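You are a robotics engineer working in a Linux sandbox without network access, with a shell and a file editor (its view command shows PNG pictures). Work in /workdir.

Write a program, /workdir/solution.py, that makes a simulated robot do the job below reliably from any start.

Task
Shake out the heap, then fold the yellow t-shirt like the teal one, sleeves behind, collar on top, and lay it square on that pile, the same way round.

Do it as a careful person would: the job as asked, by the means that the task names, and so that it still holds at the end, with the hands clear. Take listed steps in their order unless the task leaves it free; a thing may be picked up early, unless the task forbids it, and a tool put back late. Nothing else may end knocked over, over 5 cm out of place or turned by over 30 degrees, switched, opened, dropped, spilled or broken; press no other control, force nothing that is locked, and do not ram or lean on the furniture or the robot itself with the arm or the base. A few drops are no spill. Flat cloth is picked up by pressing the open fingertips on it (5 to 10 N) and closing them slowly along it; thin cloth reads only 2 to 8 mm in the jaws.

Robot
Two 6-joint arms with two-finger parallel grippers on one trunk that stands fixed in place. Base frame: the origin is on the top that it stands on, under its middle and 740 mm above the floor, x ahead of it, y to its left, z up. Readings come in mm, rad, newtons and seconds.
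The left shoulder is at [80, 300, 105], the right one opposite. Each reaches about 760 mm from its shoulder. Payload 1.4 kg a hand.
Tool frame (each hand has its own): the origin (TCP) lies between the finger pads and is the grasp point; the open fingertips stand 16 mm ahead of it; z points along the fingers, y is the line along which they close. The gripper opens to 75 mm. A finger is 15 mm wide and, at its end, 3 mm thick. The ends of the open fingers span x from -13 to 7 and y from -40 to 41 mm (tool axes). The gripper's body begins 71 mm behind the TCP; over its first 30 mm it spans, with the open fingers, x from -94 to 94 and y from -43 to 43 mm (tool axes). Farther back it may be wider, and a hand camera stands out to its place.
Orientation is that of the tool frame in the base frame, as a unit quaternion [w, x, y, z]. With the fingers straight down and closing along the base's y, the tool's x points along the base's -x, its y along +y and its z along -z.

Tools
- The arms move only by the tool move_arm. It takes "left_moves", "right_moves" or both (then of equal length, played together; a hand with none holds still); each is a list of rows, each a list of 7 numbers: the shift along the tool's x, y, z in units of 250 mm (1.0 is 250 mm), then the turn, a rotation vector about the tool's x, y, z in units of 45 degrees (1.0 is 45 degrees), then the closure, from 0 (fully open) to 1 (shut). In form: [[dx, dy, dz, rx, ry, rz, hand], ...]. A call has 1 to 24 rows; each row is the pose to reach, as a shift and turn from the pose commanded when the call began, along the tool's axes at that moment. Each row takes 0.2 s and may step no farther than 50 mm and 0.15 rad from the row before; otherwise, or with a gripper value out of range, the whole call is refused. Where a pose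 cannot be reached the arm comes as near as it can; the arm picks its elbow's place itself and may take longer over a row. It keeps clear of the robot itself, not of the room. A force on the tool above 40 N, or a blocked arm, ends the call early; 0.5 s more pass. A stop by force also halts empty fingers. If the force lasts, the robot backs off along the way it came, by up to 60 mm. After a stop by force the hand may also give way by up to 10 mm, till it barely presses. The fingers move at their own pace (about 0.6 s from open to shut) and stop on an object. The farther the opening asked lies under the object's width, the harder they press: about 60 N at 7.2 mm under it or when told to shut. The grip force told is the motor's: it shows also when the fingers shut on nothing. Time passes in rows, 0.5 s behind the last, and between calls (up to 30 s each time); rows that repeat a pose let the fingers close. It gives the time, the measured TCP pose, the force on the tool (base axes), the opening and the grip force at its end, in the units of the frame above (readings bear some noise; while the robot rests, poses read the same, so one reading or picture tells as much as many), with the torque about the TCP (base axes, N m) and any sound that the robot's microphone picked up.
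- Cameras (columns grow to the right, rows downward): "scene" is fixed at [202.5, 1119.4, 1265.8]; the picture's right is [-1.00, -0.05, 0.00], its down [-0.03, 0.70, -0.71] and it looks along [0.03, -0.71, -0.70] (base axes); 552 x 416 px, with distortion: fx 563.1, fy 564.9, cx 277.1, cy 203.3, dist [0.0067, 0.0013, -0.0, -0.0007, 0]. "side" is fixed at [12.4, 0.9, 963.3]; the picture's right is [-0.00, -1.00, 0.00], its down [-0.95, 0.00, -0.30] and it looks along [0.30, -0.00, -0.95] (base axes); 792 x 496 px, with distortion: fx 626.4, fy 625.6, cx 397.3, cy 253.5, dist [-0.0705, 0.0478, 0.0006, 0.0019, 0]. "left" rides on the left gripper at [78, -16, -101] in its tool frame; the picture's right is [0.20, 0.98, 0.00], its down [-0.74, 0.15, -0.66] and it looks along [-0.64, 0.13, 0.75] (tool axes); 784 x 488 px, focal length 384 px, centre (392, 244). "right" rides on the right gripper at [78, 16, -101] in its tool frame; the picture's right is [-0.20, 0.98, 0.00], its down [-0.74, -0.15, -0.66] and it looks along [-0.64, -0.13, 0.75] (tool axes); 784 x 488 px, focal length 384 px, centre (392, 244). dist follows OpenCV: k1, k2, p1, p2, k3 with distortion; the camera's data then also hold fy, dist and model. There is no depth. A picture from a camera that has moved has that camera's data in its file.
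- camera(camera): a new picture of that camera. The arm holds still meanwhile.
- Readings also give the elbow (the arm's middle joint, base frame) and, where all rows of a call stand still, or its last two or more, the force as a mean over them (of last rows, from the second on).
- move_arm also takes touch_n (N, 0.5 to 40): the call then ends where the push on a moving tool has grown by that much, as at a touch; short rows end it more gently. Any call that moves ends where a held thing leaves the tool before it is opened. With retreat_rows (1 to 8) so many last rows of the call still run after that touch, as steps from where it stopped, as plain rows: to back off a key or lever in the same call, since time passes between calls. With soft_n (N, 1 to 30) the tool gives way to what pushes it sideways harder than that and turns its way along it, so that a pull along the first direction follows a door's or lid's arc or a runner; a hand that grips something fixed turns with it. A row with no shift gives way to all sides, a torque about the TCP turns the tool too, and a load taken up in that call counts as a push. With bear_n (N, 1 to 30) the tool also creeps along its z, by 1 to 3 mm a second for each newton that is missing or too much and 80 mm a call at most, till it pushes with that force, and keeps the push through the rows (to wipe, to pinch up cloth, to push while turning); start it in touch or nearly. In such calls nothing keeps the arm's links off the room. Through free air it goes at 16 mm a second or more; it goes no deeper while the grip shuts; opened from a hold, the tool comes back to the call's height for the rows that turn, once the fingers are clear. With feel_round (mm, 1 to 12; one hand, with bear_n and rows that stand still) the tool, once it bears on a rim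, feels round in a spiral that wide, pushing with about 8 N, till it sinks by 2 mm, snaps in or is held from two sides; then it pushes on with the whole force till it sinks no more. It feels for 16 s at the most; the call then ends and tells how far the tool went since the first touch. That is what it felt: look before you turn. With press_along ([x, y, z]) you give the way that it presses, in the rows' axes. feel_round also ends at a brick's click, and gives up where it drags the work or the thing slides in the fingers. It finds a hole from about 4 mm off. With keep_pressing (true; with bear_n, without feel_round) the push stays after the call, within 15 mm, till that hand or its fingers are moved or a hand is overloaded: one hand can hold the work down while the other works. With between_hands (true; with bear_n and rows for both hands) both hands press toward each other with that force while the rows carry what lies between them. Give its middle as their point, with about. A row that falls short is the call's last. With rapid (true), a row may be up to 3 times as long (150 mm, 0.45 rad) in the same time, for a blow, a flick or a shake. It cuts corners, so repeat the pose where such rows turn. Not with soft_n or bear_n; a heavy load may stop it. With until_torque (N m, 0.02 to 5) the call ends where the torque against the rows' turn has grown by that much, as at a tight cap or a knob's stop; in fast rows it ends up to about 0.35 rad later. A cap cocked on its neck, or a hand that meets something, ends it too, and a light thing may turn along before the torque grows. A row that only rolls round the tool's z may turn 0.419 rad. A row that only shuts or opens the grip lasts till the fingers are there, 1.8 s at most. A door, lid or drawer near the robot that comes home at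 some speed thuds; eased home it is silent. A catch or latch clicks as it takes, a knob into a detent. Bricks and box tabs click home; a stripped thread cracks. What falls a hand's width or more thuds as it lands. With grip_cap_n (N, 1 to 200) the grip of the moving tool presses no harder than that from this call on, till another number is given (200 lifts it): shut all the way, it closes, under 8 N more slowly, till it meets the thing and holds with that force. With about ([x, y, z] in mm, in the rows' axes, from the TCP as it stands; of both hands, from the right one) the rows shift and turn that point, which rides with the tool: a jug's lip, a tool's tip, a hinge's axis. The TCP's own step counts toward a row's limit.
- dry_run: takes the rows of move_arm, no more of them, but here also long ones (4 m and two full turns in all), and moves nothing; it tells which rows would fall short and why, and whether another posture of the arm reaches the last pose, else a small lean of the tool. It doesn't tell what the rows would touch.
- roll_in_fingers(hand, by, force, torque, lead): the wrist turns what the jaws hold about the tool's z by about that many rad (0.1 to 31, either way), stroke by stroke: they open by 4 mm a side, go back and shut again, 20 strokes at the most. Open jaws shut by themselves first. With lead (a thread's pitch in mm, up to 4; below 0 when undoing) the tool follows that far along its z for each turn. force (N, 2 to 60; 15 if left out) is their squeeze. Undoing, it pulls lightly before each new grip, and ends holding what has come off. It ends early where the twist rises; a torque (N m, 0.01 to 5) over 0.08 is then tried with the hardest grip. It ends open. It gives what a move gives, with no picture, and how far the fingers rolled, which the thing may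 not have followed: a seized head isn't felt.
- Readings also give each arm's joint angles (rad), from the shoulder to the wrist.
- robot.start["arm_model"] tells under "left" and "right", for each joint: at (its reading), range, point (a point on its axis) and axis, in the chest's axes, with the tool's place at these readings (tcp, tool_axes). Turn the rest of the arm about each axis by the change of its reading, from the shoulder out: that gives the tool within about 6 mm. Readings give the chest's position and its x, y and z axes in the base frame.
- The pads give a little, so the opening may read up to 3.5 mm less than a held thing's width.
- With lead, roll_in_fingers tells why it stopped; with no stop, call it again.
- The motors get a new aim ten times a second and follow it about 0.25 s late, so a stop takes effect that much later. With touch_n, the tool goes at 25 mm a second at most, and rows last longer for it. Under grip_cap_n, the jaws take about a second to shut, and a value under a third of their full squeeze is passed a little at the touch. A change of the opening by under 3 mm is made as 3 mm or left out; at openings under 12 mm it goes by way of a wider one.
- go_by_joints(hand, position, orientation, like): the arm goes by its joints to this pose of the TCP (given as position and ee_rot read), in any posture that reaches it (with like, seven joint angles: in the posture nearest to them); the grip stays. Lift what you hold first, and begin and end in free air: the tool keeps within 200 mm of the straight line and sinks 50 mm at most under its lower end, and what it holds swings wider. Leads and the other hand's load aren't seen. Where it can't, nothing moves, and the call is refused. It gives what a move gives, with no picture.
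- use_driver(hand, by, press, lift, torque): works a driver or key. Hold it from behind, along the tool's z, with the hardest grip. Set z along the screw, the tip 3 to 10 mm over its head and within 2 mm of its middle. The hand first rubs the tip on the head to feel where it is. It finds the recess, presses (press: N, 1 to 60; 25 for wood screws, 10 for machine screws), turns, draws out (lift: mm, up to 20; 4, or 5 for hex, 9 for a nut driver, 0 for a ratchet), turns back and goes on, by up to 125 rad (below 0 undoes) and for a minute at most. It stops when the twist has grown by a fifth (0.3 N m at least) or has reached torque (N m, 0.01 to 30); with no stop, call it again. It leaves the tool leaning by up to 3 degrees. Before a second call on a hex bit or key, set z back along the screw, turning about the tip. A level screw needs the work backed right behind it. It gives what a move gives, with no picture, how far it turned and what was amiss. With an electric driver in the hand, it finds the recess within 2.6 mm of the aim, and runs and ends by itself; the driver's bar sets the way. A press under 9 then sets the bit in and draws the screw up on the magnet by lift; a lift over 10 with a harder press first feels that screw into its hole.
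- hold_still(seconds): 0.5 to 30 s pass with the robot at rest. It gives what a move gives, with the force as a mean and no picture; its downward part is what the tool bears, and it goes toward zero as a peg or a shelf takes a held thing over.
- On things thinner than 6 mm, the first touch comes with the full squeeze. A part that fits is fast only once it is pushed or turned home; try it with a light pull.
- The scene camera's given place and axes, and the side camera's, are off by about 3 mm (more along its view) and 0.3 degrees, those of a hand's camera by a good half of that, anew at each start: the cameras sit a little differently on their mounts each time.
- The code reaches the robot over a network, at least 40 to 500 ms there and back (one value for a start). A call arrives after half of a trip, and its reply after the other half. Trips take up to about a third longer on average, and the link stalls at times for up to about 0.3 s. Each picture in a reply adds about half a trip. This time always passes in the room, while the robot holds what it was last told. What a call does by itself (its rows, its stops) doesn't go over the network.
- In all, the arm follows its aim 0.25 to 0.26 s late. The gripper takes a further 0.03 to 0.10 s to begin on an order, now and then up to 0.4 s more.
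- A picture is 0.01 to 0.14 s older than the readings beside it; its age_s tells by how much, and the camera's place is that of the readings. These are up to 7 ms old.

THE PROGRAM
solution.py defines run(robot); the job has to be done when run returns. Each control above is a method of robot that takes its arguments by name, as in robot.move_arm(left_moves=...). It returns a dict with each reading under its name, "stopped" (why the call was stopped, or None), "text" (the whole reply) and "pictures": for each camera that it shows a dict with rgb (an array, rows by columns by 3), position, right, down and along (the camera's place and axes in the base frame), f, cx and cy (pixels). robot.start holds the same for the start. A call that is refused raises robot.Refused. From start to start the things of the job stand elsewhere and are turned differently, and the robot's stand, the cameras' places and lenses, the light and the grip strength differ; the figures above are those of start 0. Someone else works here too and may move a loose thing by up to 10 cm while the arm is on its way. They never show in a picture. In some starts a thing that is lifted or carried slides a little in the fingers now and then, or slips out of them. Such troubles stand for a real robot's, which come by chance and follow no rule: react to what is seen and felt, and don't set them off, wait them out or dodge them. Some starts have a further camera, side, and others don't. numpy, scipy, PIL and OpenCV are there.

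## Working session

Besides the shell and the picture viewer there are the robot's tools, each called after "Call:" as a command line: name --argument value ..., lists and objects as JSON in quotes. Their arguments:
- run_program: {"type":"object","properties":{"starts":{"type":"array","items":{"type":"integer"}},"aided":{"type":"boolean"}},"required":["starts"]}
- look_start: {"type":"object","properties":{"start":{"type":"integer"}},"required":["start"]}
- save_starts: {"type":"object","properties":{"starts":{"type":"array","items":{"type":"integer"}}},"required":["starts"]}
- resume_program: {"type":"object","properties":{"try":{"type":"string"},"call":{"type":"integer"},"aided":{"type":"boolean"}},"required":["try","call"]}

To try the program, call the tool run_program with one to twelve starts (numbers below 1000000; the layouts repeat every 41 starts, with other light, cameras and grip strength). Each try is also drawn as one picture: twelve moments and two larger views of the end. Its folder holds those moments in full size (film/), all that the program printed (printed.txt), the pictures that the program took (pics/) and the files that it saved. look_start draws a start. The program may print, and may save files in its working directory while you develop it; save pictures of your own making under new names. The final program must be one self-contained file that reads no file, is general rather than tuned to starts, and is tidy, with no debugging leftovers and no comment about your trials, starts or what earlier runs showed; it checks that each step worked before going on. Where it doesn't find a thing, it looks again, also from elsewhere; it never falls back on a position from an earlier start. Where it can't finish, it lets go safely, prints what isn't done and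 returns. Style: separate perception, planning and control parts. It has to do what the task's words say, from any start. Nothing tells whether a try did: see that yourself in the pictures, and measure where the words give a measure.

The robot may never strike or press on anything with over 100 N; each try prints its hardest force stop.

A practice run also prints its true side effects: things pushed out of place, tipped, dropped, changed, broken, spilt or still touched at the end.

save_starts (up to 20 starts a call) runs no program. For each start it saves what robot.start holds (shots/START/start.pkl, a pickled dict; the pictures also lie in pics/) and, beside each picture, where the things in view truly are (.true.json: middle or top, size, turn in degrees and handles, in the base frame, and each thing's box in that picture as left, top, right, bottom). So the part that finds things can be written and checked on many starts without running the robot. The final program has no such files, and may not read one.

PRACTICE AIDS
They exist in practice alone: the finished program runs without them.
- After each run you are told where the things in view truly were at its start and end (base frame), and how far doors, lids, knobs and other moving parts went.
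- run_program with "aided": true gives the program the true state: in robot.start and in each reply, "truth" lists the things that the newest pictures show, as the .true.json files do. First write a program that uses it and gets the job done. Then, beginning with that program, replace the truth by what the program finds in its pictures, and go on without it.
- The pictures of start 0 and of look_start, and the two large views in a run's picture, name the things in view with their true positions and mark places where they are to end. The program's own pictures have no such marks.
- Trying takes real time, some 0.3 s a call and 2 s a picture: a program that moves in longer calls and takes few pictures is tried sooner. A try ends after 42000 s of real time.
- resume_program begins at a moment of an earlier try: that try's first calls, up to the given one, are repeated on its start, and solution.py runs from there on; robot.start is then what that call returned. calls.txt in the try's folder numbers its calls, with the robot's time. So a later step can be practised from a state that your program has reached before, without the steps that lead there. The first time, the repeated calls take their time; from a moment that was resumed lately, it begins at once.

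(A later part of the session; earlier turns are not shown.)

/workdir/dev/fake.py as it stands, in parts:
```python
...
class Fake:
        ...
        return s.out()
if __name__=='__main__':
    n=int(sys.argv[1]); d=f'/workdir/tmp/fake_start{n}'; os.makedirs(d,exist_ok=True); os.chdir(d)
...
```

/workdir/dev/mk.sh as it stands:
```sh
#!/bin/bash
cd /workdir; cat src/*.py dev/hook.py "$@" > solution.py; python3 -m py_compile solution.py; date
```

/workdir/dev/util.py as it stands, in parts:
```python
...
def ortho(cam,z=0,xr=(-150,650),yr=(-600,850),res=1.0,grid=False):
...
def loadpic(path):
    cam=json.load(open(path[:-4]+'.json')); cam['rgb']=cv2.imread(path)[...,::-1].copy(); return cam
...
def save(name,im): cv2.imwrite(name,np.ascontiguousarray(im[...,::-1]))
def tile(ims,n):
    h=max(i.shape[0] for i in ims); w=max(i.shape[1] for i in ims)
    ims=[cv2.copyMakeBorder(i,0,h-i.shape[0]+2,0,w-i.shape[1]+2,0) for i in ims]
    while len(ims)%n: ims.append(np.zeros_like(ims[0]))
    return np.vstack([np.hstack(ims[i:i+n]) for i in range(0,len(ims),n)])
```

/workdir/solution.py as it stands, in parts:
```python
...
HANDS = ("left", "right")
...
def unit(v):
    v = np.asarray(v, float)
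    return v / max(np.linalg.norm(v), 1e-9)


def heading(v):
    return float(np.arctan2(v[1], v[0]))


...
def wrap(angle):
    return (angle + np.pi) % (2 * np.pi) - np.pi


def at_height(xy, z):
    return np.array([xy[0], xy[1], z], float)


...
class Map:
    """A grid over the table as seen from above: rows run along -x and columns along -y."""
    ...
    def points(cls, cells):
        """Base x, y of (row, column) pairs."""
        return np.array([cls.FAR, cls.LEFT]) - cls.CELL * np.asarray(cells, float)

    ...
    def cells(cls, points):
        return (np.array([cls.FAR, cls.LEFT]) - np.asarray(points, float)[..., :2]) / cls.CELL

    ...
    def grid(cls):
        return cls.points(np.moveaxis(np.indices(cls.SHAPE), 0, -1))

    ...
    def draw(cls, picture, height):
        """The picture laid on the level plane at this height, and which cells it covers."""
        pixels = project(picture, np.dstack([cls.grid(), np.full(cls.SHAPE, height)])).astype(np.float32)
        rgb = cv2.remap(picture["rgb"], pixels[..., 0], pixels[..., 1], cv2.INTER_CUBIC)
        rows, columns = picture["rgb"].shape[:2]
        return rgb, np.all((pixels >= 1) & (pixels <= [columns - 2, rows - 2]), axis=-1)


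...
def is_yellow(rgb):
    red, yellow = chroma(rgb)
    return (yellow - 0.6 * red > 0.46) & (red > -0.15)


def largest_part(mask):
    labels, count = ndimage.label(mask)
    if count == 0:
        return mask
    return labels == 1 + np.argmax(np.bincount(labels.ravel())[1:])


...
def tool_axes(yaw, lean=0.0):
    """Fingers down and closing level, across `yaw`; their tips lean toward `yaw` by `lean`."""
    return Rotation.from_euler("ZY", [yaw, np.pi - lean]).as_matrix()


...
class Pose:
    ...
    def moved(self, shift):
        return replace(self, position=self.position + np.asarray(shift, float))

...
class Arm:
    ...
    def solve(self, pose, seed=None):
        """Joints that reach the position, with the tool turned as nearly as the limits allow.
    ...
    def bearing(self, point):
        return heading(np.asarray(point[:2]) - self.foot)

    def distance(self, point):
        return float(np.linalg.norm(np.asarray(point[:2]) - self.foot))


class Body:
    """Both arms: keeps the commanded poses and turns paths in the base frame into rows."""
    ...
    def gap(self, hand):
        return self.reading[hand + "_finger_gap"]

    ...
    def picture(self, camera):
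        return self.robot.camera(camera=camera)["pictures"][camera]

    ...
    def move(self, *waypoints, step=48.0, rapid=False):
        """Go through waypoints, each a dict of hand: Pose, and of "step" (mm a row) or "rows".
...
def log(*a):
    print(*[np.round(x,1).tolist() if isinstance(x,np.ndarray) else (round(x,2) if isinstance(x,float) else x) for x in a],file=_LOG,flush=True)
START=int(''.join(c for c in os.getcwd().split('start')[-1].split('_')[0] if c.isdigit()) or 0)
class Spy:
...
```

View /workdir/tmp/a.png

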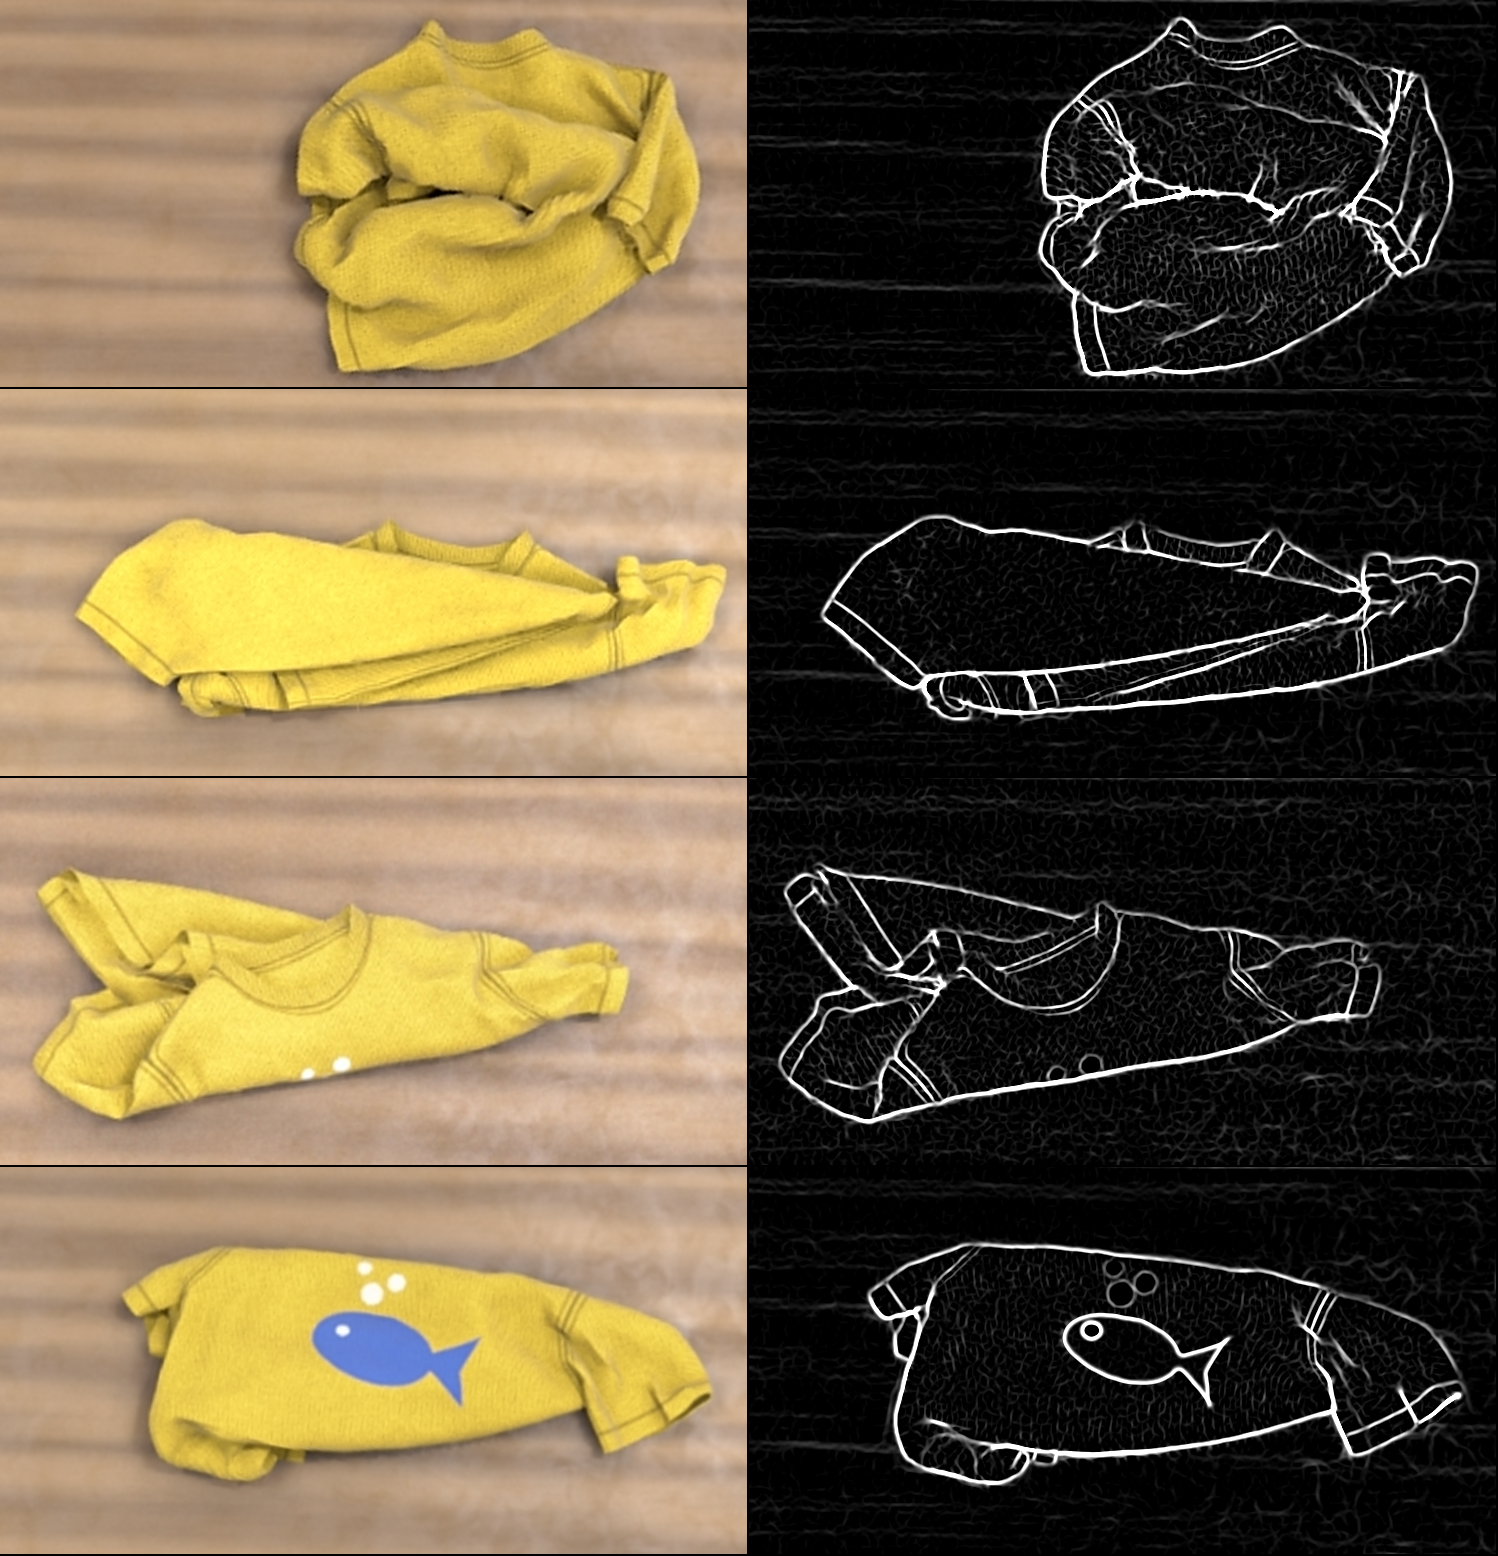

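```bash
cd /workdir; cat > dev/prim.py <<'EOF'
D=np.radians
SIDE={'left':1,'right':-1}
def park(b):
    b.move({h:Pose(np.array([190.,s*540,230]),tool_axes(s*D(62),D(30)),b.pose[h].grip) for h,s in SIDE.items()})
def grasp_axes(b,h,xy,yaw,prefer=None):
    arm=b.arms[h]; az=arm.bearing(xy); best=None
    prefer=az if prefer is None else prefer
    for flip in (0,np.pi):
        for dev in (0,15,-15,30,-30,45,-45,60,-60,75,-75):
            y=az+wrap(yaw+flip+D(dev)-az)
            if abs(y-az)>D(108): continue
            for lean in (0,10,20,28,35):
                cost=abs(dev)+0.5*lean+0.15*np.degrees(abs(wrap(y-prefer)))
                if best and cost>=best[0]: break
                ok=True
                for z in (10,50):
                    _,_,e,s=arm.solve(Pose(at_height(xy,z),tool_axes(y,D(lean))))
                    ok=ok and e<1.5 and s<0.02
                if ok: best=(cost,y,D(lean)); break
    return best and best[1:]
def pinch(b,grabs,gap=50):
    """grabs: hand->(xy,yaw,lean)"""
    g=1-gap/75
    zs={h:14-0.028*b.arms[h].distance(v[0]) for h,v in grabs.items()}
    def W(z,g,rel=False,**kw): return dict({h:Pose(at_height(v[0],z+(zs[h] if rel else 0)),tool_axes(v[1],v[2]),g) for h,v in grabs.items()},**kw)
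    b.move(W(130,g))
    b.move(W(34,g),W(0,g,True,rows=2),W(-2,g+(1-g)*.3,True),W(0,g+(1-g)*.6,True),W(-2,1,True),W(0,1,True),W(3,1,True),W(6,1,True),W(45,1,rows=2))
    log('gaps',{h:b.gap(h) for h in grabs})
def let_go(b,hands,away,gap=45):
    g=1-gap/75
    b.move(dict({h:replace(b.pose[h].moved([0,0,4]),grip=g) for h in hands},rows=2),dict({h:replace(b.pose[h].moved([*(np.array(away)*0.4),14]),grip=g) for h in hands},rows=2),{h:replace(b.pose[h].moved([*away,110]),grip=g) for h in hands})
def look(b):
    park(b); pic=b.picture('side')
    rgb,seen=Map.draw(pic,5.); m=is_yellow(rgb)&seen&(Map.grid()[...,0]<560)
    return ndimage.binary_fill_holes(largest_part(m))
def inward(m,p,r=35):
    P=Map.points(np.argwhere(m)); q=P[np.linalg.norm(P-p,axis=1)<r]
    return unit(q.mean(0)-p) if len(q) else unit(P.mean(0)-p)
def hang_drag(b,h,p,d,x=330.):
    """d points into the cloth"""
    q=p+d*14; yaw,lean=grasp_axes(b,h,q,heading(d))
    pinch(b,{h:(q,yaw,lean)})
    s=SIDE[h]; y0,y1=((130,-310) if h=='right' else (-260,150))
    P=lambda y,z,l: Pose(np.array([x,y,z]),tool_axes(b.arms[h].bearing((x,y)),D(l)),1)
    b.move({h:P(q[1]*0.5+y0*0.5,400,65)},{h:P(y0,500,90)},{h:P(y0+s*60,380,70)},{h:P(y1,32,10)})
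    let_go(b,[h],(0,s*30))
EOF
cat > dev/e4.py <<'EOF'
def depth_in(m,p):
    c=Map.cells(p).round().astype(int); return float(ndimage.distance_transform_edt(m)[c[0],c[1]]*Map.CELL)
def lay_two(b,pl,pr,dl,dr,width,style,yc=-50.):
    gl=grasp_axes(b,'left',pl+dl*16,heading(dl)); gr=grasp_axes(b,'right',pr+dr*16,heading(dr))
    log('two',pl,pr,np.degrees(gl),np.degrees(gr))
    pinch(b,{'left':(pl+dl*16,*gl),'right':(pr+dr*16,*gr)})
    def W(x,z,l,w=width,**kw): return dict({h:Pose(np.array([x,yc+s*w/2,z]),tool_axes(-s*D(25),D(l)),1) for h,s in SIDE.items()},**kw)
    b.move(W(350,300,50,width-50),W(420,470,85))
    for w in (width+15,width+30,width+45): b.move(W(420,470,85,w))
    b.move(W(420,470,85))
    b.picture('scene'); b.picture('side')
    if style==0: b.move(W(520,440,85),W(480,360,70),W(130,32,0))
    elif style==1: b.move(W(585,440,95),W(585,110,50),W(480,70,30),W(130,32,0))
    else: b.move(W(250,470,85),W(250,470,85),W(530,400,80,rows=2),W(500,260,60,rows=1),W(400,150,35,rows=1),W(130,32,0,step=60),rapid=True)
    let_go(b,HANDS,(-15,0))
def run(robot):
    robot=Spy(robot); b=Body(robot)
    v=[1,8,24,26,13,15,23,36,2,17,35,3].index(START)
    m=look(b); T=robot.truth
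    p=np.array(T['own_corners'][2][:2]); hang_drag(b,'right',p,inward(m,p))
    for it in range(3):
        m=look(b); T=robot.truth
        H=[np.array(c[:2]) for c in T['own_corners'][:2]]; H.sort(key=lambda p:-p[1])
        dep=[depth_in(m,p) for p in H]; log('hem',H,dep)
        if max(dep)<12 and np.linalg.norm(H[0]-H[1])>170 and it>0:
            lay_two(b,H[0],H[1],inward(m,H[0]),inward(m,H[1]),245,v%3); break
        if it==2: break
        if min(dep)<10: p=H[0] if dep[0]<10 and (it==0 or dep[1]>=10) else H[1]
        else:
            P=Map.points(np.argwhere(m)); p=P[np.argmax(P[:,1])]
        hang_drag(b,'left' if p[1]>-80 else 'right',p,inward(m,p))
    look(b)
EOF
dev/mk.sh dev/prim.py dev/e4.py; python3 dev/fake.py 1 | cut -c1-120 | tail -12
cat > /tmp/t.py <<'EOF'
import sys,os; os.chdir('/workdir/tmp/fake_start1'); sys.path[:0]=['/workdir','/workdir/dev']
from solution import *; from fake import Fake
for st in range(3):
    r=Spy(Fake(1)); b=Body(r); park(b); lay_two(b,np.array([330,100.]),np.array([250,-150.]),np.array([0,-1.]),np.array([.7,.7]),245,st)
EOF
python3 /tmp/t.py; tail -32 tmp/fake_start1/log.txt | cut -c1-130 | grep -v cam | tail -12
```

```text
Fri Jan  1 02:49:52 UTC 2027
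#17 t=44.8 real 0 move_arm n=21 | r [272, -134, 130] gap 50.0 F [0, 1, 0]  
#18 t=47.9 real 0 move_arm n=12 | r [272, -134, 45] gap 4 F [0, 1, 0]  
gaps {'right': 4}
#19 t=53.4 real 0 move_arm n=24 | r [330, -137, 190] gap 4 F [0, 1, 0]  
#20 t=55.1 real 0 move_arm n=5 | r [330, -310, 32] gap 4 F [0, 1, 0]  
#21 t=57.2 real 0 move_arm n=7 | r [330, -340, 142] gap 45.0 F [0, 1, 0]  
#22 t=59.5 real 0 move_arm n=8 | l [190, 540, 230] gap 75.0 F [0, -1, 0] | r [190, -540, 230] gap 45.0 F [0, 1, 0]  
#23 t=59.5 cam side open=0.2 top=111.0 own=[[254, -225, 1], [326, -216, 1], [382, -319, 1], [278, -144, 1]] neck=[417, -
hem [array([ 326., -216.]), array([ 254., -225.])] [66.40783086353596, 21.47673159491453]
#24 t=60.4 real 0 move_arm n=1 | l [190, 540, 230] gap 75.0 F [0, -1, 0] | r [190, -540, 230] gap 45.0 F [0, 1, 0]  
#25 t=60.4 cam side open=0.2 top=111.0 own=[[254, -225, 1], [326, -216, 1], [382, -319, 1], [278, -144, 1]] neck=[417, -

#1 t=2.5 real 0 move_arm n=9 | l [190, 540, 230] gap 75.0 F [0, -1, 0] | r [190, -540, 230] gap 75.0 F [0, 1, 0]  
two [330.0, 100.0] [250.0, -150.0] [-90.0, 0.0] [45.0, 0.0]
#2 t=7.0 real 0 move_arm n=19 | l [330, 84, 130] gap 50.0 F [0, -1, 0] | r [261, -139, 130] gap 50.0 F [0, 1, 0]  
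#3 t=10.1 real 0 move_arm n=12 | l [330, 84, 45] gap 4 F [0, -1, 0] | r [261, -139, 45] gap 4 F [0, 1, 0]  
gaps {'left': 4, 'right': 4}
#4 t=13.8 real 0 move_arm n=15 | l [420, 73, 470] gap 4 F [0, -1, 0] | r [420, -173, 470] gap 4 F [0, 1, 0]  
#5 t=14.7 real 0 move_arm n=1 | l [420, 80, 470] gap 4 F [0, -1, 0] | r [420, -180, 470] gap 4 F [0, 1, 0]  
#6 t=15.6 real 0 move_arm n=1 | l [420, 88, 470] gap 4 F [0, -1, 0] | r [420, -188, 470] gap 4 F [0, 1, 0]  
#7 t=16.5 real 0 move_arm n=1 | l [420, 95, 470] gap 4 F [0, -1, 0] | r [420, -195, 470] gap 4 F [0, 1, 0]  
#8 t=17.4 real 0 move_arm n=1 | l [420, 73, 470] gap 4 F [0, -1, 0] | r [420, -173, 470] gap 4 F [0, 1, 0]  
#11 t=21.1 real 0 move_arm n=15 | l [130, 72, 32] gap 4 F [0, -1, 0] | r [130, -172, 32] gap 4 F [0, 1, 0]  
#12 t=23.2 real 0 move_arm n=7 | l [115, 72, 142] gap 45.0 F [0, -1, 0] | r [115, -172, 142] gap 45.0 F [0, 1, 0]  
```

Call:
run_program --starts '[1,8,24,26,13,15,23,36,2,17,35,3]' --aided true

```text
start 1: the program ran to its end; ended at 64 s after 25 calls; force stops 0; side effects: none; picture: runs/008_start1/film.png
truly, at the start (base frame, mm): yellow t-shirt middle [333.0, -221.0, 32.0], its own corners (two of the hem, then the upper outer ends) [[254.0, -225.0, 1.0], [326.0, -216.0, 1.0], [382.0, -319.0, 1.0], [278.0, -144.0, 1.0]], the middle of its top edge [417.0, -243.0, 5.0], 20% lying open; folded teal t-shirt middle [330.0, 400.0, 31.0], turned 66.0 degrees; folded red t-shirt middle [332.0, 391.0, 10.0], turned 64.0 degrees
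truly, at the end (base frame, mm): yellow t-shirt middle [359.0, -103.0, 15.0], its own corners (two of the hem, then the upper outer ends) [[326.0, 154.0, 2.0], [360.0, -66.0, 5.0], [349.0, -323.0, 4.0], [339.0, -78.0, 6.0]], the middle of its top edge [412.0, -265.0, 8.0], 38% lying open; folded teal t-shirt middle [330.0, 400.0, 31.0], turned 66.0 degrees; folded red t-shirt middle [332.0, 391.0, 10.0], turned 64.0 degrees

start 8: the program ran to its end; ended at 70 s after 25 calls; force stops 0; side effects: none; picture: runs/008_start8/film.png
truly, at the start (base frame, mm): yellow t-shirt middle [333.0, -221.0, 32.0], its own corners (two of the hem, then the upper outer ends) [[254.0, -225.0, 1.0], [326.0, -216.0, 1.0], [382.0, -319.0, 1.0], [278.0, -144.0, 1.0]], the middle of its top edge [417.0, -243.0, 5.0], 20% lying open; folded teal t-shirt middle [300.0, 417.0, 31.0], turned 68.0 degrees; folded red t-shirt middle [301.0, 409.0, 10.0], turned 66.0 degrees
truly, at the end (base frame, mm): yellow t-shirt middle [351.0, -110.0, 15.0], its own corners (two of the hem, then the upper outer ends) [[329.0, 160.0, 9.0], [326.0, -84.0, 9.0], [342.0, -334.0, 6.0], [290.0, -116.0, 1.0]], the middle of its top edge [336.0, -239.0, 17.0], 34% lying open; folded teal t-shirt middle [300.0, 417.0, 31.0], turned 68.0 degrees; folded red t-shirt middle [301.0, 409.0, 10.0], turned 66.0 degrees

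start 24: the program crashed; ended at 40 s after 14 calls; force stops 0; side effects: none; picture: runs/008_start24/film.png
truly, at the start (base frame, mm): yellow t-shirt middle [333.0, -221.0, 32.0], its own corners (two of the hem, then the upper outer ends) [[254.0, -225.0, 1.0], [326.0, -216.0, 1.0], [382.0, -319.0, 1.0], [278.0, -144.0, 1.0]], the middle of its top edge [417.0, -243.0, 5.0], 20% lying open; folded teal t-shirt middle [284.0, 406.0, 31.0], turned 65.0 degrees; folded red t-shirt middle [286.0, 397.0, 10.0], turned 62.0 degrees
truly, at the end (base frame, mm): yellow t-shirt middle [343.0, -96.0, 15.0], its own corners (two of the hem, then the upper outer ends) [[389.0, 76.0, 12.0], [347.0, -46.0, 19.0], [326.0, -315.0, 4.0], [324.0, 101.0, 15.0]], the middle of its top edge [411.0, -105.0, 2.0], 36% lying open; folded red t-shirt middle [286.0, 397.0, 10.0], turned 62.0 degrees; folded teal t-shirt middle [284.0, 406.0, 31.0], turned 65.0 degrees
Traceback (most recent call last):
  File "solution.py", line 423, in run
    hang_drag(b,'left' if p[1]>-80 else 'right',p,inward(m,p))
    ~~~~~~~~~^^^^^^^^^^^^^^^^^^^^^^^^^^^^^^^^^^^^^^^^^^^^^^^^^
  File "solution.py", line 391, in hang_drag
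    b.move({h:P(q[1]*0.5+y0*0.5,400,65)},{h:P(y0,500,90)},{h:P(y0+s*60,380,70)},{h:P(y1,32,10)})
    ~~~~~~^^^^^^^^^^^^^^^^^^^^^^^^^^^^^^^^^^^^^^^^^^^^^^^^^^^^^^^^^^^^^^^^^^^^^^^^^^^^^^^^^^^^^^
  File "solution.py", line 273, in move
    raise GiveUp("an arm finds no smooth way to its next place")
<run_path>.GiveUp: an arm finds no smooth way to its next place

start 26: the program ran to its end; ended at 67 s after 25 calls; force stops 0; side effects: none; picture: runs/008_start26/film.png
truly, at the start (base frame, mm): yellow t-shirt middle [333.0, -221.0, 32.0], its own corners (two of the hem, then the upper outer ends) [[254.0, -225.0, 1.0], [326.0, -216.0, 1.0], [382.0, -319.0, 1.0], [278.0, -144.0, 1.0]], the middle of its top edge [417.0, -243.0, 5.0], 20% lying open; folded teal t-shirt middle [335.0, 362.0, 31.0], turned 101.0 degrees; folded red t-shirt middle [336.0, 353.0, 10.0], turned 99.0 degrees
truly, at the end (base frame, mm): yellow t-shirt middle [349.0, -167.0, 18.0], its own corners (two of the hem, then the upper outer ends) [[363.0, -135.0, 2.0], [318.0, -303.0, 2.0], [346.0, -280.0, 7.0], [313.0, 80.0, 1.0]], the middle of its top edge [342.0, -159.0, 19.0], 34% lying open; folded teal t-shirt middle [335.0, 362.0, 31.0], turned 101.0 degrees; folded red t-shirt middle [336.0, 353.0, 10.0], turned 99.0 degrees

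start 13: the program ran to its end; ended at 65 s after 25 calls; force stops 0; side effects: none; picture: runs/008_start13/film.png
truly, at the start (base frame, mm): yellow t-shirt middle [327.0, -239.0, 32.0], its own corners (two of the hem, then the upper outer ends) [[406.0, -235.0, 1.0], [334.0, -244.0, 1.0], [278.0, -141.0, 1.0], [382.0, -316.0, 1.0]], the middle of its top edge [243.0, -217.0, 5.0], 21% lying open; folded teal t-shirt middle [322.0, 374.0, 31.0], turned 121.0 degrees; folded red t-shirt middle [326.0, 376.0, 10.0], turned 119.0 degrees
truly, at the end (base frame, mm): yellow t-shirt middle [344.0, -99.0, 16.0], its own corners (two of the hem, then the upper outer ends) [[314.0, 153.0, 2.0], [346.0, -50.0, 2.0], [281.0, -283.0, 10.0], [342.0, -118.0, 1.0]], the middle of its top edge [352.0, -237.0, 8.0], 38% lying open; folded teal t-shirt middle [322.0, 374.0, 31.0], turned 121.0 degrees; folded red t-shirt middle [326.0, 376.0, 10.0], turned 119.0 degrees

start 15: the program ran to its end; ended at 66 s after 25 calls; force stops 0; side effects: none; picture: runs/008_start15/film.png
truly, at the start (base frame, mm): yellow t-shirt middle [327.0, -239.0, 32.0], its own corners (two of the hem, then the upper outer ends) [[406.0, -235.0, 1.0], [334.0, -244.0, 1.0], [278.0, -141.0, 1.0], [382.0, -316.0, 1.0]], the middle of its top edge [243.0, -217.0, 5.0], 21% lying open; folded teal t-shirt middle [267.0, 451.0, 31.0], turned 102.0 degrees; folded red t-shirt middle [267.0, 442.0, 10.0], turned 99.0 degrees
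truly, at the end (base frame, mm): yellow t-shirt middle [358.0, -117.0, 11.0], its own corners (two of the hem, then the upper outer ends) [[330.0, 163.0, 2.0], [318.0, -48.0, 1.0], [388.0, -321.0, 12.0], [377.0, -124.0, 1.0]], the middle of its top edge [301.0, -276.0, 8.0], 41% lying open; folded teal t-shirt middle [267.0, 451.0, 31.0], turned 102.0 degrees; folded red t-shirt middle [267.0, 442.0, 10.0], turned 99.0 degrees

start 23: the program ran to its end; ended at 83 s after 37 calls; force stops 1, the hardest at 41 N; side effects: none; picture: runs/008_start23/film.png
truly, at the start (base frame, mm): yellow t-shirt middle [327.0, -139.0, 32.0], its own corners (two of the hem, then the upper outer ends) [[406.0, -135.0, 1.0], [334.0, -144.0, 1.0], [278.0, -41.0, 1.0], [382.0, -216.0, 1.0]], the middle of its top edge [243.0, -117.0, 5.0], 21% lying open; folded red t-shirt middle [246.0, 563.0, 10.0], turned 68.0 degrees; folded teal t-shirt middle [244.0, 570.0, 31.0], turned 70.0 degrees
truly, at the end (base frame, mm): yellow t-shirt middle [376.0, -97.0, 15.0], its own corners (two of the hem, then the upper outer ends) [[292.0, -119.0, 17.0], [324.0, -335.0, 11.0], [312.0, -40.0, 24.0], [467.0, 97.0, 2.0]], the middle of its top edge [313.0, 15.0, 9.0], 41% lying open; folded teal t-shirt middle [244.0, 570.0, 31.0], turned 70.0 degrees; folded red t-shirt middle [246.0, 563.0, 10.0], turned 68.0 degrees

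start 36: the program ran to its end; ended at 63 s after 25 calls; force stops 0; side effects: none; picture: runs/008_start36/film.png
truly, at the start (base frame, mm): yellow t-shirt middle [327.0, -239.0, 32.0], its own corners (two of the hem, then the upper outer ends) [[406.0, -235.0, 1.0], [334.0, -244.0, 1.0], [278.0, -141.0, 1.0], [382.0, -316.0, 1.0]], the middle of its top edge [243.0, -217.0, 5.0], 21% lying open; folded teal t-shirt middle [297.0, 417.0, 31.0], turned 112.0 degrees; folded red t-shirt middle [300.0, 413.0, 10.0], turned 109.0 degrees
truly, at the end (base frame, mm): yellow t-shirt middle [324.0, -87.0, 16.0], its own corners (two of the hem, then the upper outer ends) [[318.0, 155.0, 2.0], [358.0, -45.0, 1.0], [275.0, -283.0, 10.0], [358.0, -67.0, 1.0]], the middle of its top edge [319.0, -225.0, 9.0], 37% lying open; folded teal t-shirt middle [297.0, 417.0, 31.0], turned 112.0 degrees; folded red t-shirt middle [300.0, 413.0, 10.0], turned 109.0 degrees

start 2: the program ran to its end; ended at 67 s after 25 calls; force stops 0; side effects: none; picture: runs/008_start2/film.png
truly, at the start (base frame, mm): yellow t-shirt middle [327.0, -139.0, 32.0], its own corners (two of the hem, then the upper outer ends) [[406.0, -135.0, 1.0], [334.0, -144.0, 1.0], [278.0, -41.0, 1.0], [382.0, -216.0, 1.0]], the middle of its top edge [243.0, -117.0, 5.0], 21% lying open; folded teal t-shirt middle [244.0, 514.0, 31.0], turned 95.0 degrees; folded red t-shirt middle [243.0, 508.0, 10.0], turned 92.0 degrees
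truly, at the end (base frame, mm): yellow t-shirt middle [308.0, -117.0, 15.0], its own corners (two of the hem, then the upper outer ends) [[311.0, -247.0, 7.0], [275.0, -24.0, 41.0], [279.0, 84.0, 1.0], [343.0, -197.0, 1.0]], the middle of its top edge [296.0, 1.0, 33.0], 29% lying open; folded red t-shirt middle [243.0, 508.0, 10.0], turned 92.0 degrees; folded teal t-shirt middle [244.0, 514.0, 31.0], turned 95.0 degrees

start 17: the program crashed; ended at 39 s after 13 calls; force stops 0; side effects: none; picture: runs/008_start17/film.png
truly, at the start (base frame, mm): yellow t-shirt middle [333.0, -121.0, 32.0], its own corners (two of the hem, then the upper outer ends) [[254.0, -125.0, 1.0], [326.0, -116.0, 1.0], [382.0, -219.0, 1.0], [278.0, -44.0, 1.0]], the middle of its top edge [417.0, -143.0, 5.0], 20% lying open; folded red t-shirt middle [214.0, 533.0, 10.0], turned 67.0 degrees; folded teal t-shirt middle [213.0, 540.0, 31.0], turned 70.0 degrees
truly, at the end (base frame, mm): yellow t-shirt middle [336.0, -94.0, 14.0], its own corners (two of the hem, then the upper outer ends) [[385.0, 90.0, 2.0], [342.0, -30.0, 12.0], [325.0, -313.0, 4.0], [312.0, 115.0, 11.0]], the middle of its top edge [433.0, -109.0, 4.0], 38% lying open
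Traceback (most recent call last):
  File "solution.py", line 423, in run
    hang_drag(b,'left' if p[1]>-80 else 'right',p,inward(m,p))
    ~~~~~~~~~^^^^^^^^^^^^^^^^^^^^^^^^^^^^^^^^^^^^^^^^^^^^^^^^^
  File "solution.py", line 391, in hang_drag
    b.move({h:P(q[1]*0.5+y0*0.5,400,65)},{h:P(y0,500,90)},{h:P(y0+s*60,380,70)},{h:P(y1,32,10)})
    ~~~~~~^^^^^^^^^^^^^^^^^^^^^^^^^^^^^^^^^^^^^^^^^^^^^^^^^^^^^^^^^^^^^^^^^^^^^^^^^^^^^^^^^^^^^^
  File "solution.py", line 273, in move
    raise GiveUp("an arm finds no smooth way to its next place")
<run_path>.GiveUp: an arm finds no smooth way to its next place

start 35: the program ran to its end; ended at 67 s after 25 calls; force stops 0; side effects: none; picture: runs/008_start35/film.png
truly, at the start (base frame, mm): yellow t-shirt middle [333.0, -121.0, 32.0], its own corners (two of the hem, then the upper outer ends) [[254.0, -125.0, 1.0], [326.0, -116.0, 1.0], [382.0, -219.0, 1.0], [278.0, -44.0, 1.0]], the middle of its top edge [417.0, -143.0, 5.0], 20% lying open; folded red t-shirt middle [217.0, 516.0, 10.0], turned 75.0 degrees; folded teal t-shirt middle [215.0, 517.0, 31.0], turned 77.0 degrees
truly, at the end (base frame, mm): yellow t-shirt middle [363.0, -227.0, 19.0], its own corners (two of the hem, then the upper outer ends) [[313.0, -296.0, 14.0], [372.0, -183.0, 2.0], [406.0, -193.0, 7.0], [288.0, -42.0, 6.0]], the middle of its top edge [364.0, -257.0, 43.0], 25% lying open; folded teal t-shirt middle [215.0, 517.0, 31.0], turned 77.0 degrees; folded red t-shirt middle [217.0, 516.0, 10.0], turned 75.0 degrees; linen press cord middle [-246.0, 508.0, 134.0]

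start 3: the program ran to its end; ended at 68 s after 25 calls; force stops 0; side effects: none; picture: runs/008_start3/film.png
truly, at the start (base frame, mm): yellow t-shirt middle [333.0, -221.0, 32.0], its own corners (two of the hem, then the upper outer ends) [[254.0, -225.0, 1.0], [326.0, -216.0, 1.0], [382.0, -319.0, 1.0], [278.0, -144.0, 1.0]], the middle of its top edge [417.0, -243.0, 5.0], 20% lying open; folded teal t-shirt middle [259.0, 434.0, 31.0], turned 96.0 degrees; folded red t-shirt middle [259.0, 427.0, 10.0], turned 94.0 degrees
truly, at the end (base frame, mm): yellow t-shirt middle [330.0, -98.0, 16.0], its own corners (two of the hem, then the upper outer ends) [[323.0, -99.0, 4.0], [275.0, -271.0, 3.0], [388.0, -276.0, 1.0], [328.0, 157.0, 3.0]], the middle of its top edge [416.0, -62.0, 1.0], 43% lying open; folded teal t-shirt middle [259.0, 434.0, 31.0], turned 96.0 degrees; folded red t-shirt middle [259.0, 427.0, 10.0], turned 94.0 degrees
```

```bash
cd /workdir; cat > dev/show.py <<'EOF'
import sys,re,os; sys.path.insert(0,'/workdir/dev')
from util import *
def looks(run,cam='side'):
    """pictures of a camera with the truth logged beside each"""
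    fs=[f for f in sorted(glob.glob(f'{run}/pics/*_{cam}.png')) if not os.path.basename(f).startswith('000')]
    T=[]
    for l in open(f'{run}/log.txt'):
        m=re.match(rf'#(\d+) .*cam {cam} open=(\S+) top=(\S+) own=(.*) neck=(.*)',l)
        if m: T.append(dict(n=int(m[1]),open=eval(m[2]),top=eval(m[3]),own=eval(m[4]),neck=eval(m[5])))
    return list(zip(fs,T))
def draw(f,T,xr=(90,560),yr=(-400,250),res=1.7,label=''):
    im=ortho(loadpic(f),z=5,xr=xr,yr=yr,res=res).copy()
    if T and T['own']:
        for p,c in zip(T['own']+[T['neck']],[(255,0,0)]*2+[(0,0,255)]*2+[(0,160,0)]):
            cv2.circle(im,(int((yr[1]-p[1])/res),int((xr[1]-p[0])/res)),4,c,1,cv2.LINE_AA)
    cv2.putText(im,f"{label} #{T['n']} {T['open']}" if T else label,(3,14),0,0.5,(0,0,0),1,cv2.LINE_AA)
    return im
if __name__=='__main__':
    ims=[]; n=int(sys.argv[2]); sl=eval('slice('+sys.argv[3]+')') if len(sys.argv)>3 else slice(None)
    res=float(sys.argv[4]) if len(sys.argv)>4 else 1.7
    for run in sorted(glob.glob(f'/workdir/runs/{sys.argv[1]}')):
        for f,T in [x for x in looks(run) if (x[1]['top'] or 0)<150][sl]: ims.append(draw(f,T,label=run.split('start')[-1],res=res))
    save('/workdir/tmp/a.png',tile(ims,n))
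EOF
python3 dev/show.py '008_*' 5 1,None; grep -v cam runs/008_start23/log.txt | cut -c1-150 | sed 's/left joints.*//; s/right joints.*//' | tail -32
```

```text
#7 t=19.8 real 35 move_arm n=7 | r [328, -339, 134] gap 44.8 F [0, 1, -2]  
#8 t=22.0 real 10 move_arm n=8 | l [190, 540, 226] gap 75.0 F [1, 1, -2] | r [189, -536, 226] gap 44.8 F [-1, 1, -2]  
hem [array([394., 133.]), array([257., -58.])] [0.0, 17.102631376487068]
#10 t=26.5 real 3 move_arm n=18 | l [394, 123, 133] gap 51.0 F [-4, 2, -2]  
#11 t=29.5 real 30 move_arm n=12 | l [393, 121, 38] gap 3.5 F [-2, 1, -1]  
gaps {'left': 3.5}
#12 t=33.1 real 40 move_arm n=24 | l [333, -252, 494] gap 3.4 F [-1, 3, -2]  left hand out of reach, approached as far as the arm can: row 14 (row 14:
#13 t=34.3 real 14 move_arm n=6 | l [356, -257, 462] gap 3.4 F [-1, 2, -1]  left hand out of reach, approached as far as the arm can: row 2 (row 2: th
#14 t=36.4 real 24 move_arm n=7 | l [334, -150, 443] gap 45.2 F [2, -3, 2]  
#15 t=39.4 real 9 move_arm n=12 | l [493, 39, 143] gap 45.2 F [-1, -1, 1] | r [189, -538, 227] gap 44.8 F [-1, 0, -1]  
hem [array([ 236., -218.]), array([ 296., -274.])] [0.0, 36.49657518178932]
#17 t=42.2 real 2 move_arm n=7 | r [244, -231, 133] gap 50.8 F [0, 0, 1]  
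#18 t=45.2 real 30 move_arm n=12 | r [241, -232, 40] gap 4.0 F [0, 0, -1]  
gaps {'right': 4.0}
#19 t=50.7 real 65 move_arm n=24 | r [333, 5, 316] gap 2.8 F [2, 3, 2]  
#20 t=53.1 real 21 move_arm n=9 | r [331, -305, 35] gap 2.8 F [-2, 1, 1]  
#21 t=55.1 real 11 move_arm n=7 | r [329, -339, 136] gap 44.8 F [-2, 1, -2]  
#22 t=57.4 real 1 move_arm n=8 | l [493, 40, 142] gap 45.2 F [0, 0, 1] | r [187, -536, 226] gap 44.8 F [0, 1, -2]  
hem [array([ 292., -119.]), array([ 324., -335.])] [3.0, 0.0]
two [292.0, -119.0] [324.0, -335.0] [23.8, 0.0] [18.4, 0.0]
#24 t=60.9 real 2 move_arm n=14 | l [140, -246, 550] gap 48.2 F [0, 2, -1] | r [327, -346, 137] gap 50.8 F [-1, 0, -2]  left hand out of reach, approa
#25 t=61.8 real 1 move_arm n=12 | l [140, -249, 546] gap 48.2 F [0, 0, 0] | r [333, -347, 94] gap 50.8 F [1, 1, 2]  left hand out of reach, approached
gaps {'left': 48.2, 'right': 50.8}
#26 t=64.6 real 2 move_arm n=14 | l [168, 47, 453] gap 0.0 F [-1, -2, 1] | r [358, -164, 371] gap 0.0 F [-2, 0, -3]  left hand out of reach, approache
#27 t=65.4 real 1 move_arm n=1 | l [173, 50, 448] gap 0.0 F [0, -2, 1] | r [362, -172, 373] gap 0.0 F [0, 1, -2]  
#28 t=66.2 real 1 move_arm n=1 | l [179, 54, 444] gap 0.0 F [-2, 0, 0] | r [363, -179, 375] gap 0.0 F [0, 0, -1]  
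#29 t=67.0 real 1 move_arm n=1 | l [183, 58, 440] gap 0.0 F [0, -1, 1] | r [363, -186, 376] gap 0.0 F [-1, 0, -4]  
#30 t=67.8 real 1 move_arm n=1 | l [168, 49, 447] gap 0.0 F [1, 2, -1] | r [358, -169, 378] gap 0.0 F [-1, -1, -1]  
#33 t=71.2 real 2 move_arm n=15 | l [161, -173, 278] gap 0.0 F [-1, 0, 1] | r [164, -243, 176] gap 0.0 F [0, -1, 1] stopped in row 12 (left hand): the
#34 t=75.7 real 3 move_arm n=18 | l [145, -176, 376] gap 44.5 F [-1, -1, -2] | r [151, -238, 282] gap 44.7 F [0, 0, -2]  
#35 t=81.5 real 3 move_arm n=24 | l [192, 456, 254] gap 44.5 F [-2, -1, -2] | r [182, -498, 225] gap 44.7 F [-1, 1, -2]  
#36 t=82.7 real 1 move_arm n=3 | l [198, 537, 239] gap 44.5 F [-1, -1, -2] | r [186, -531, 217] gap 44.7 F [-1, 1, -2]  
```

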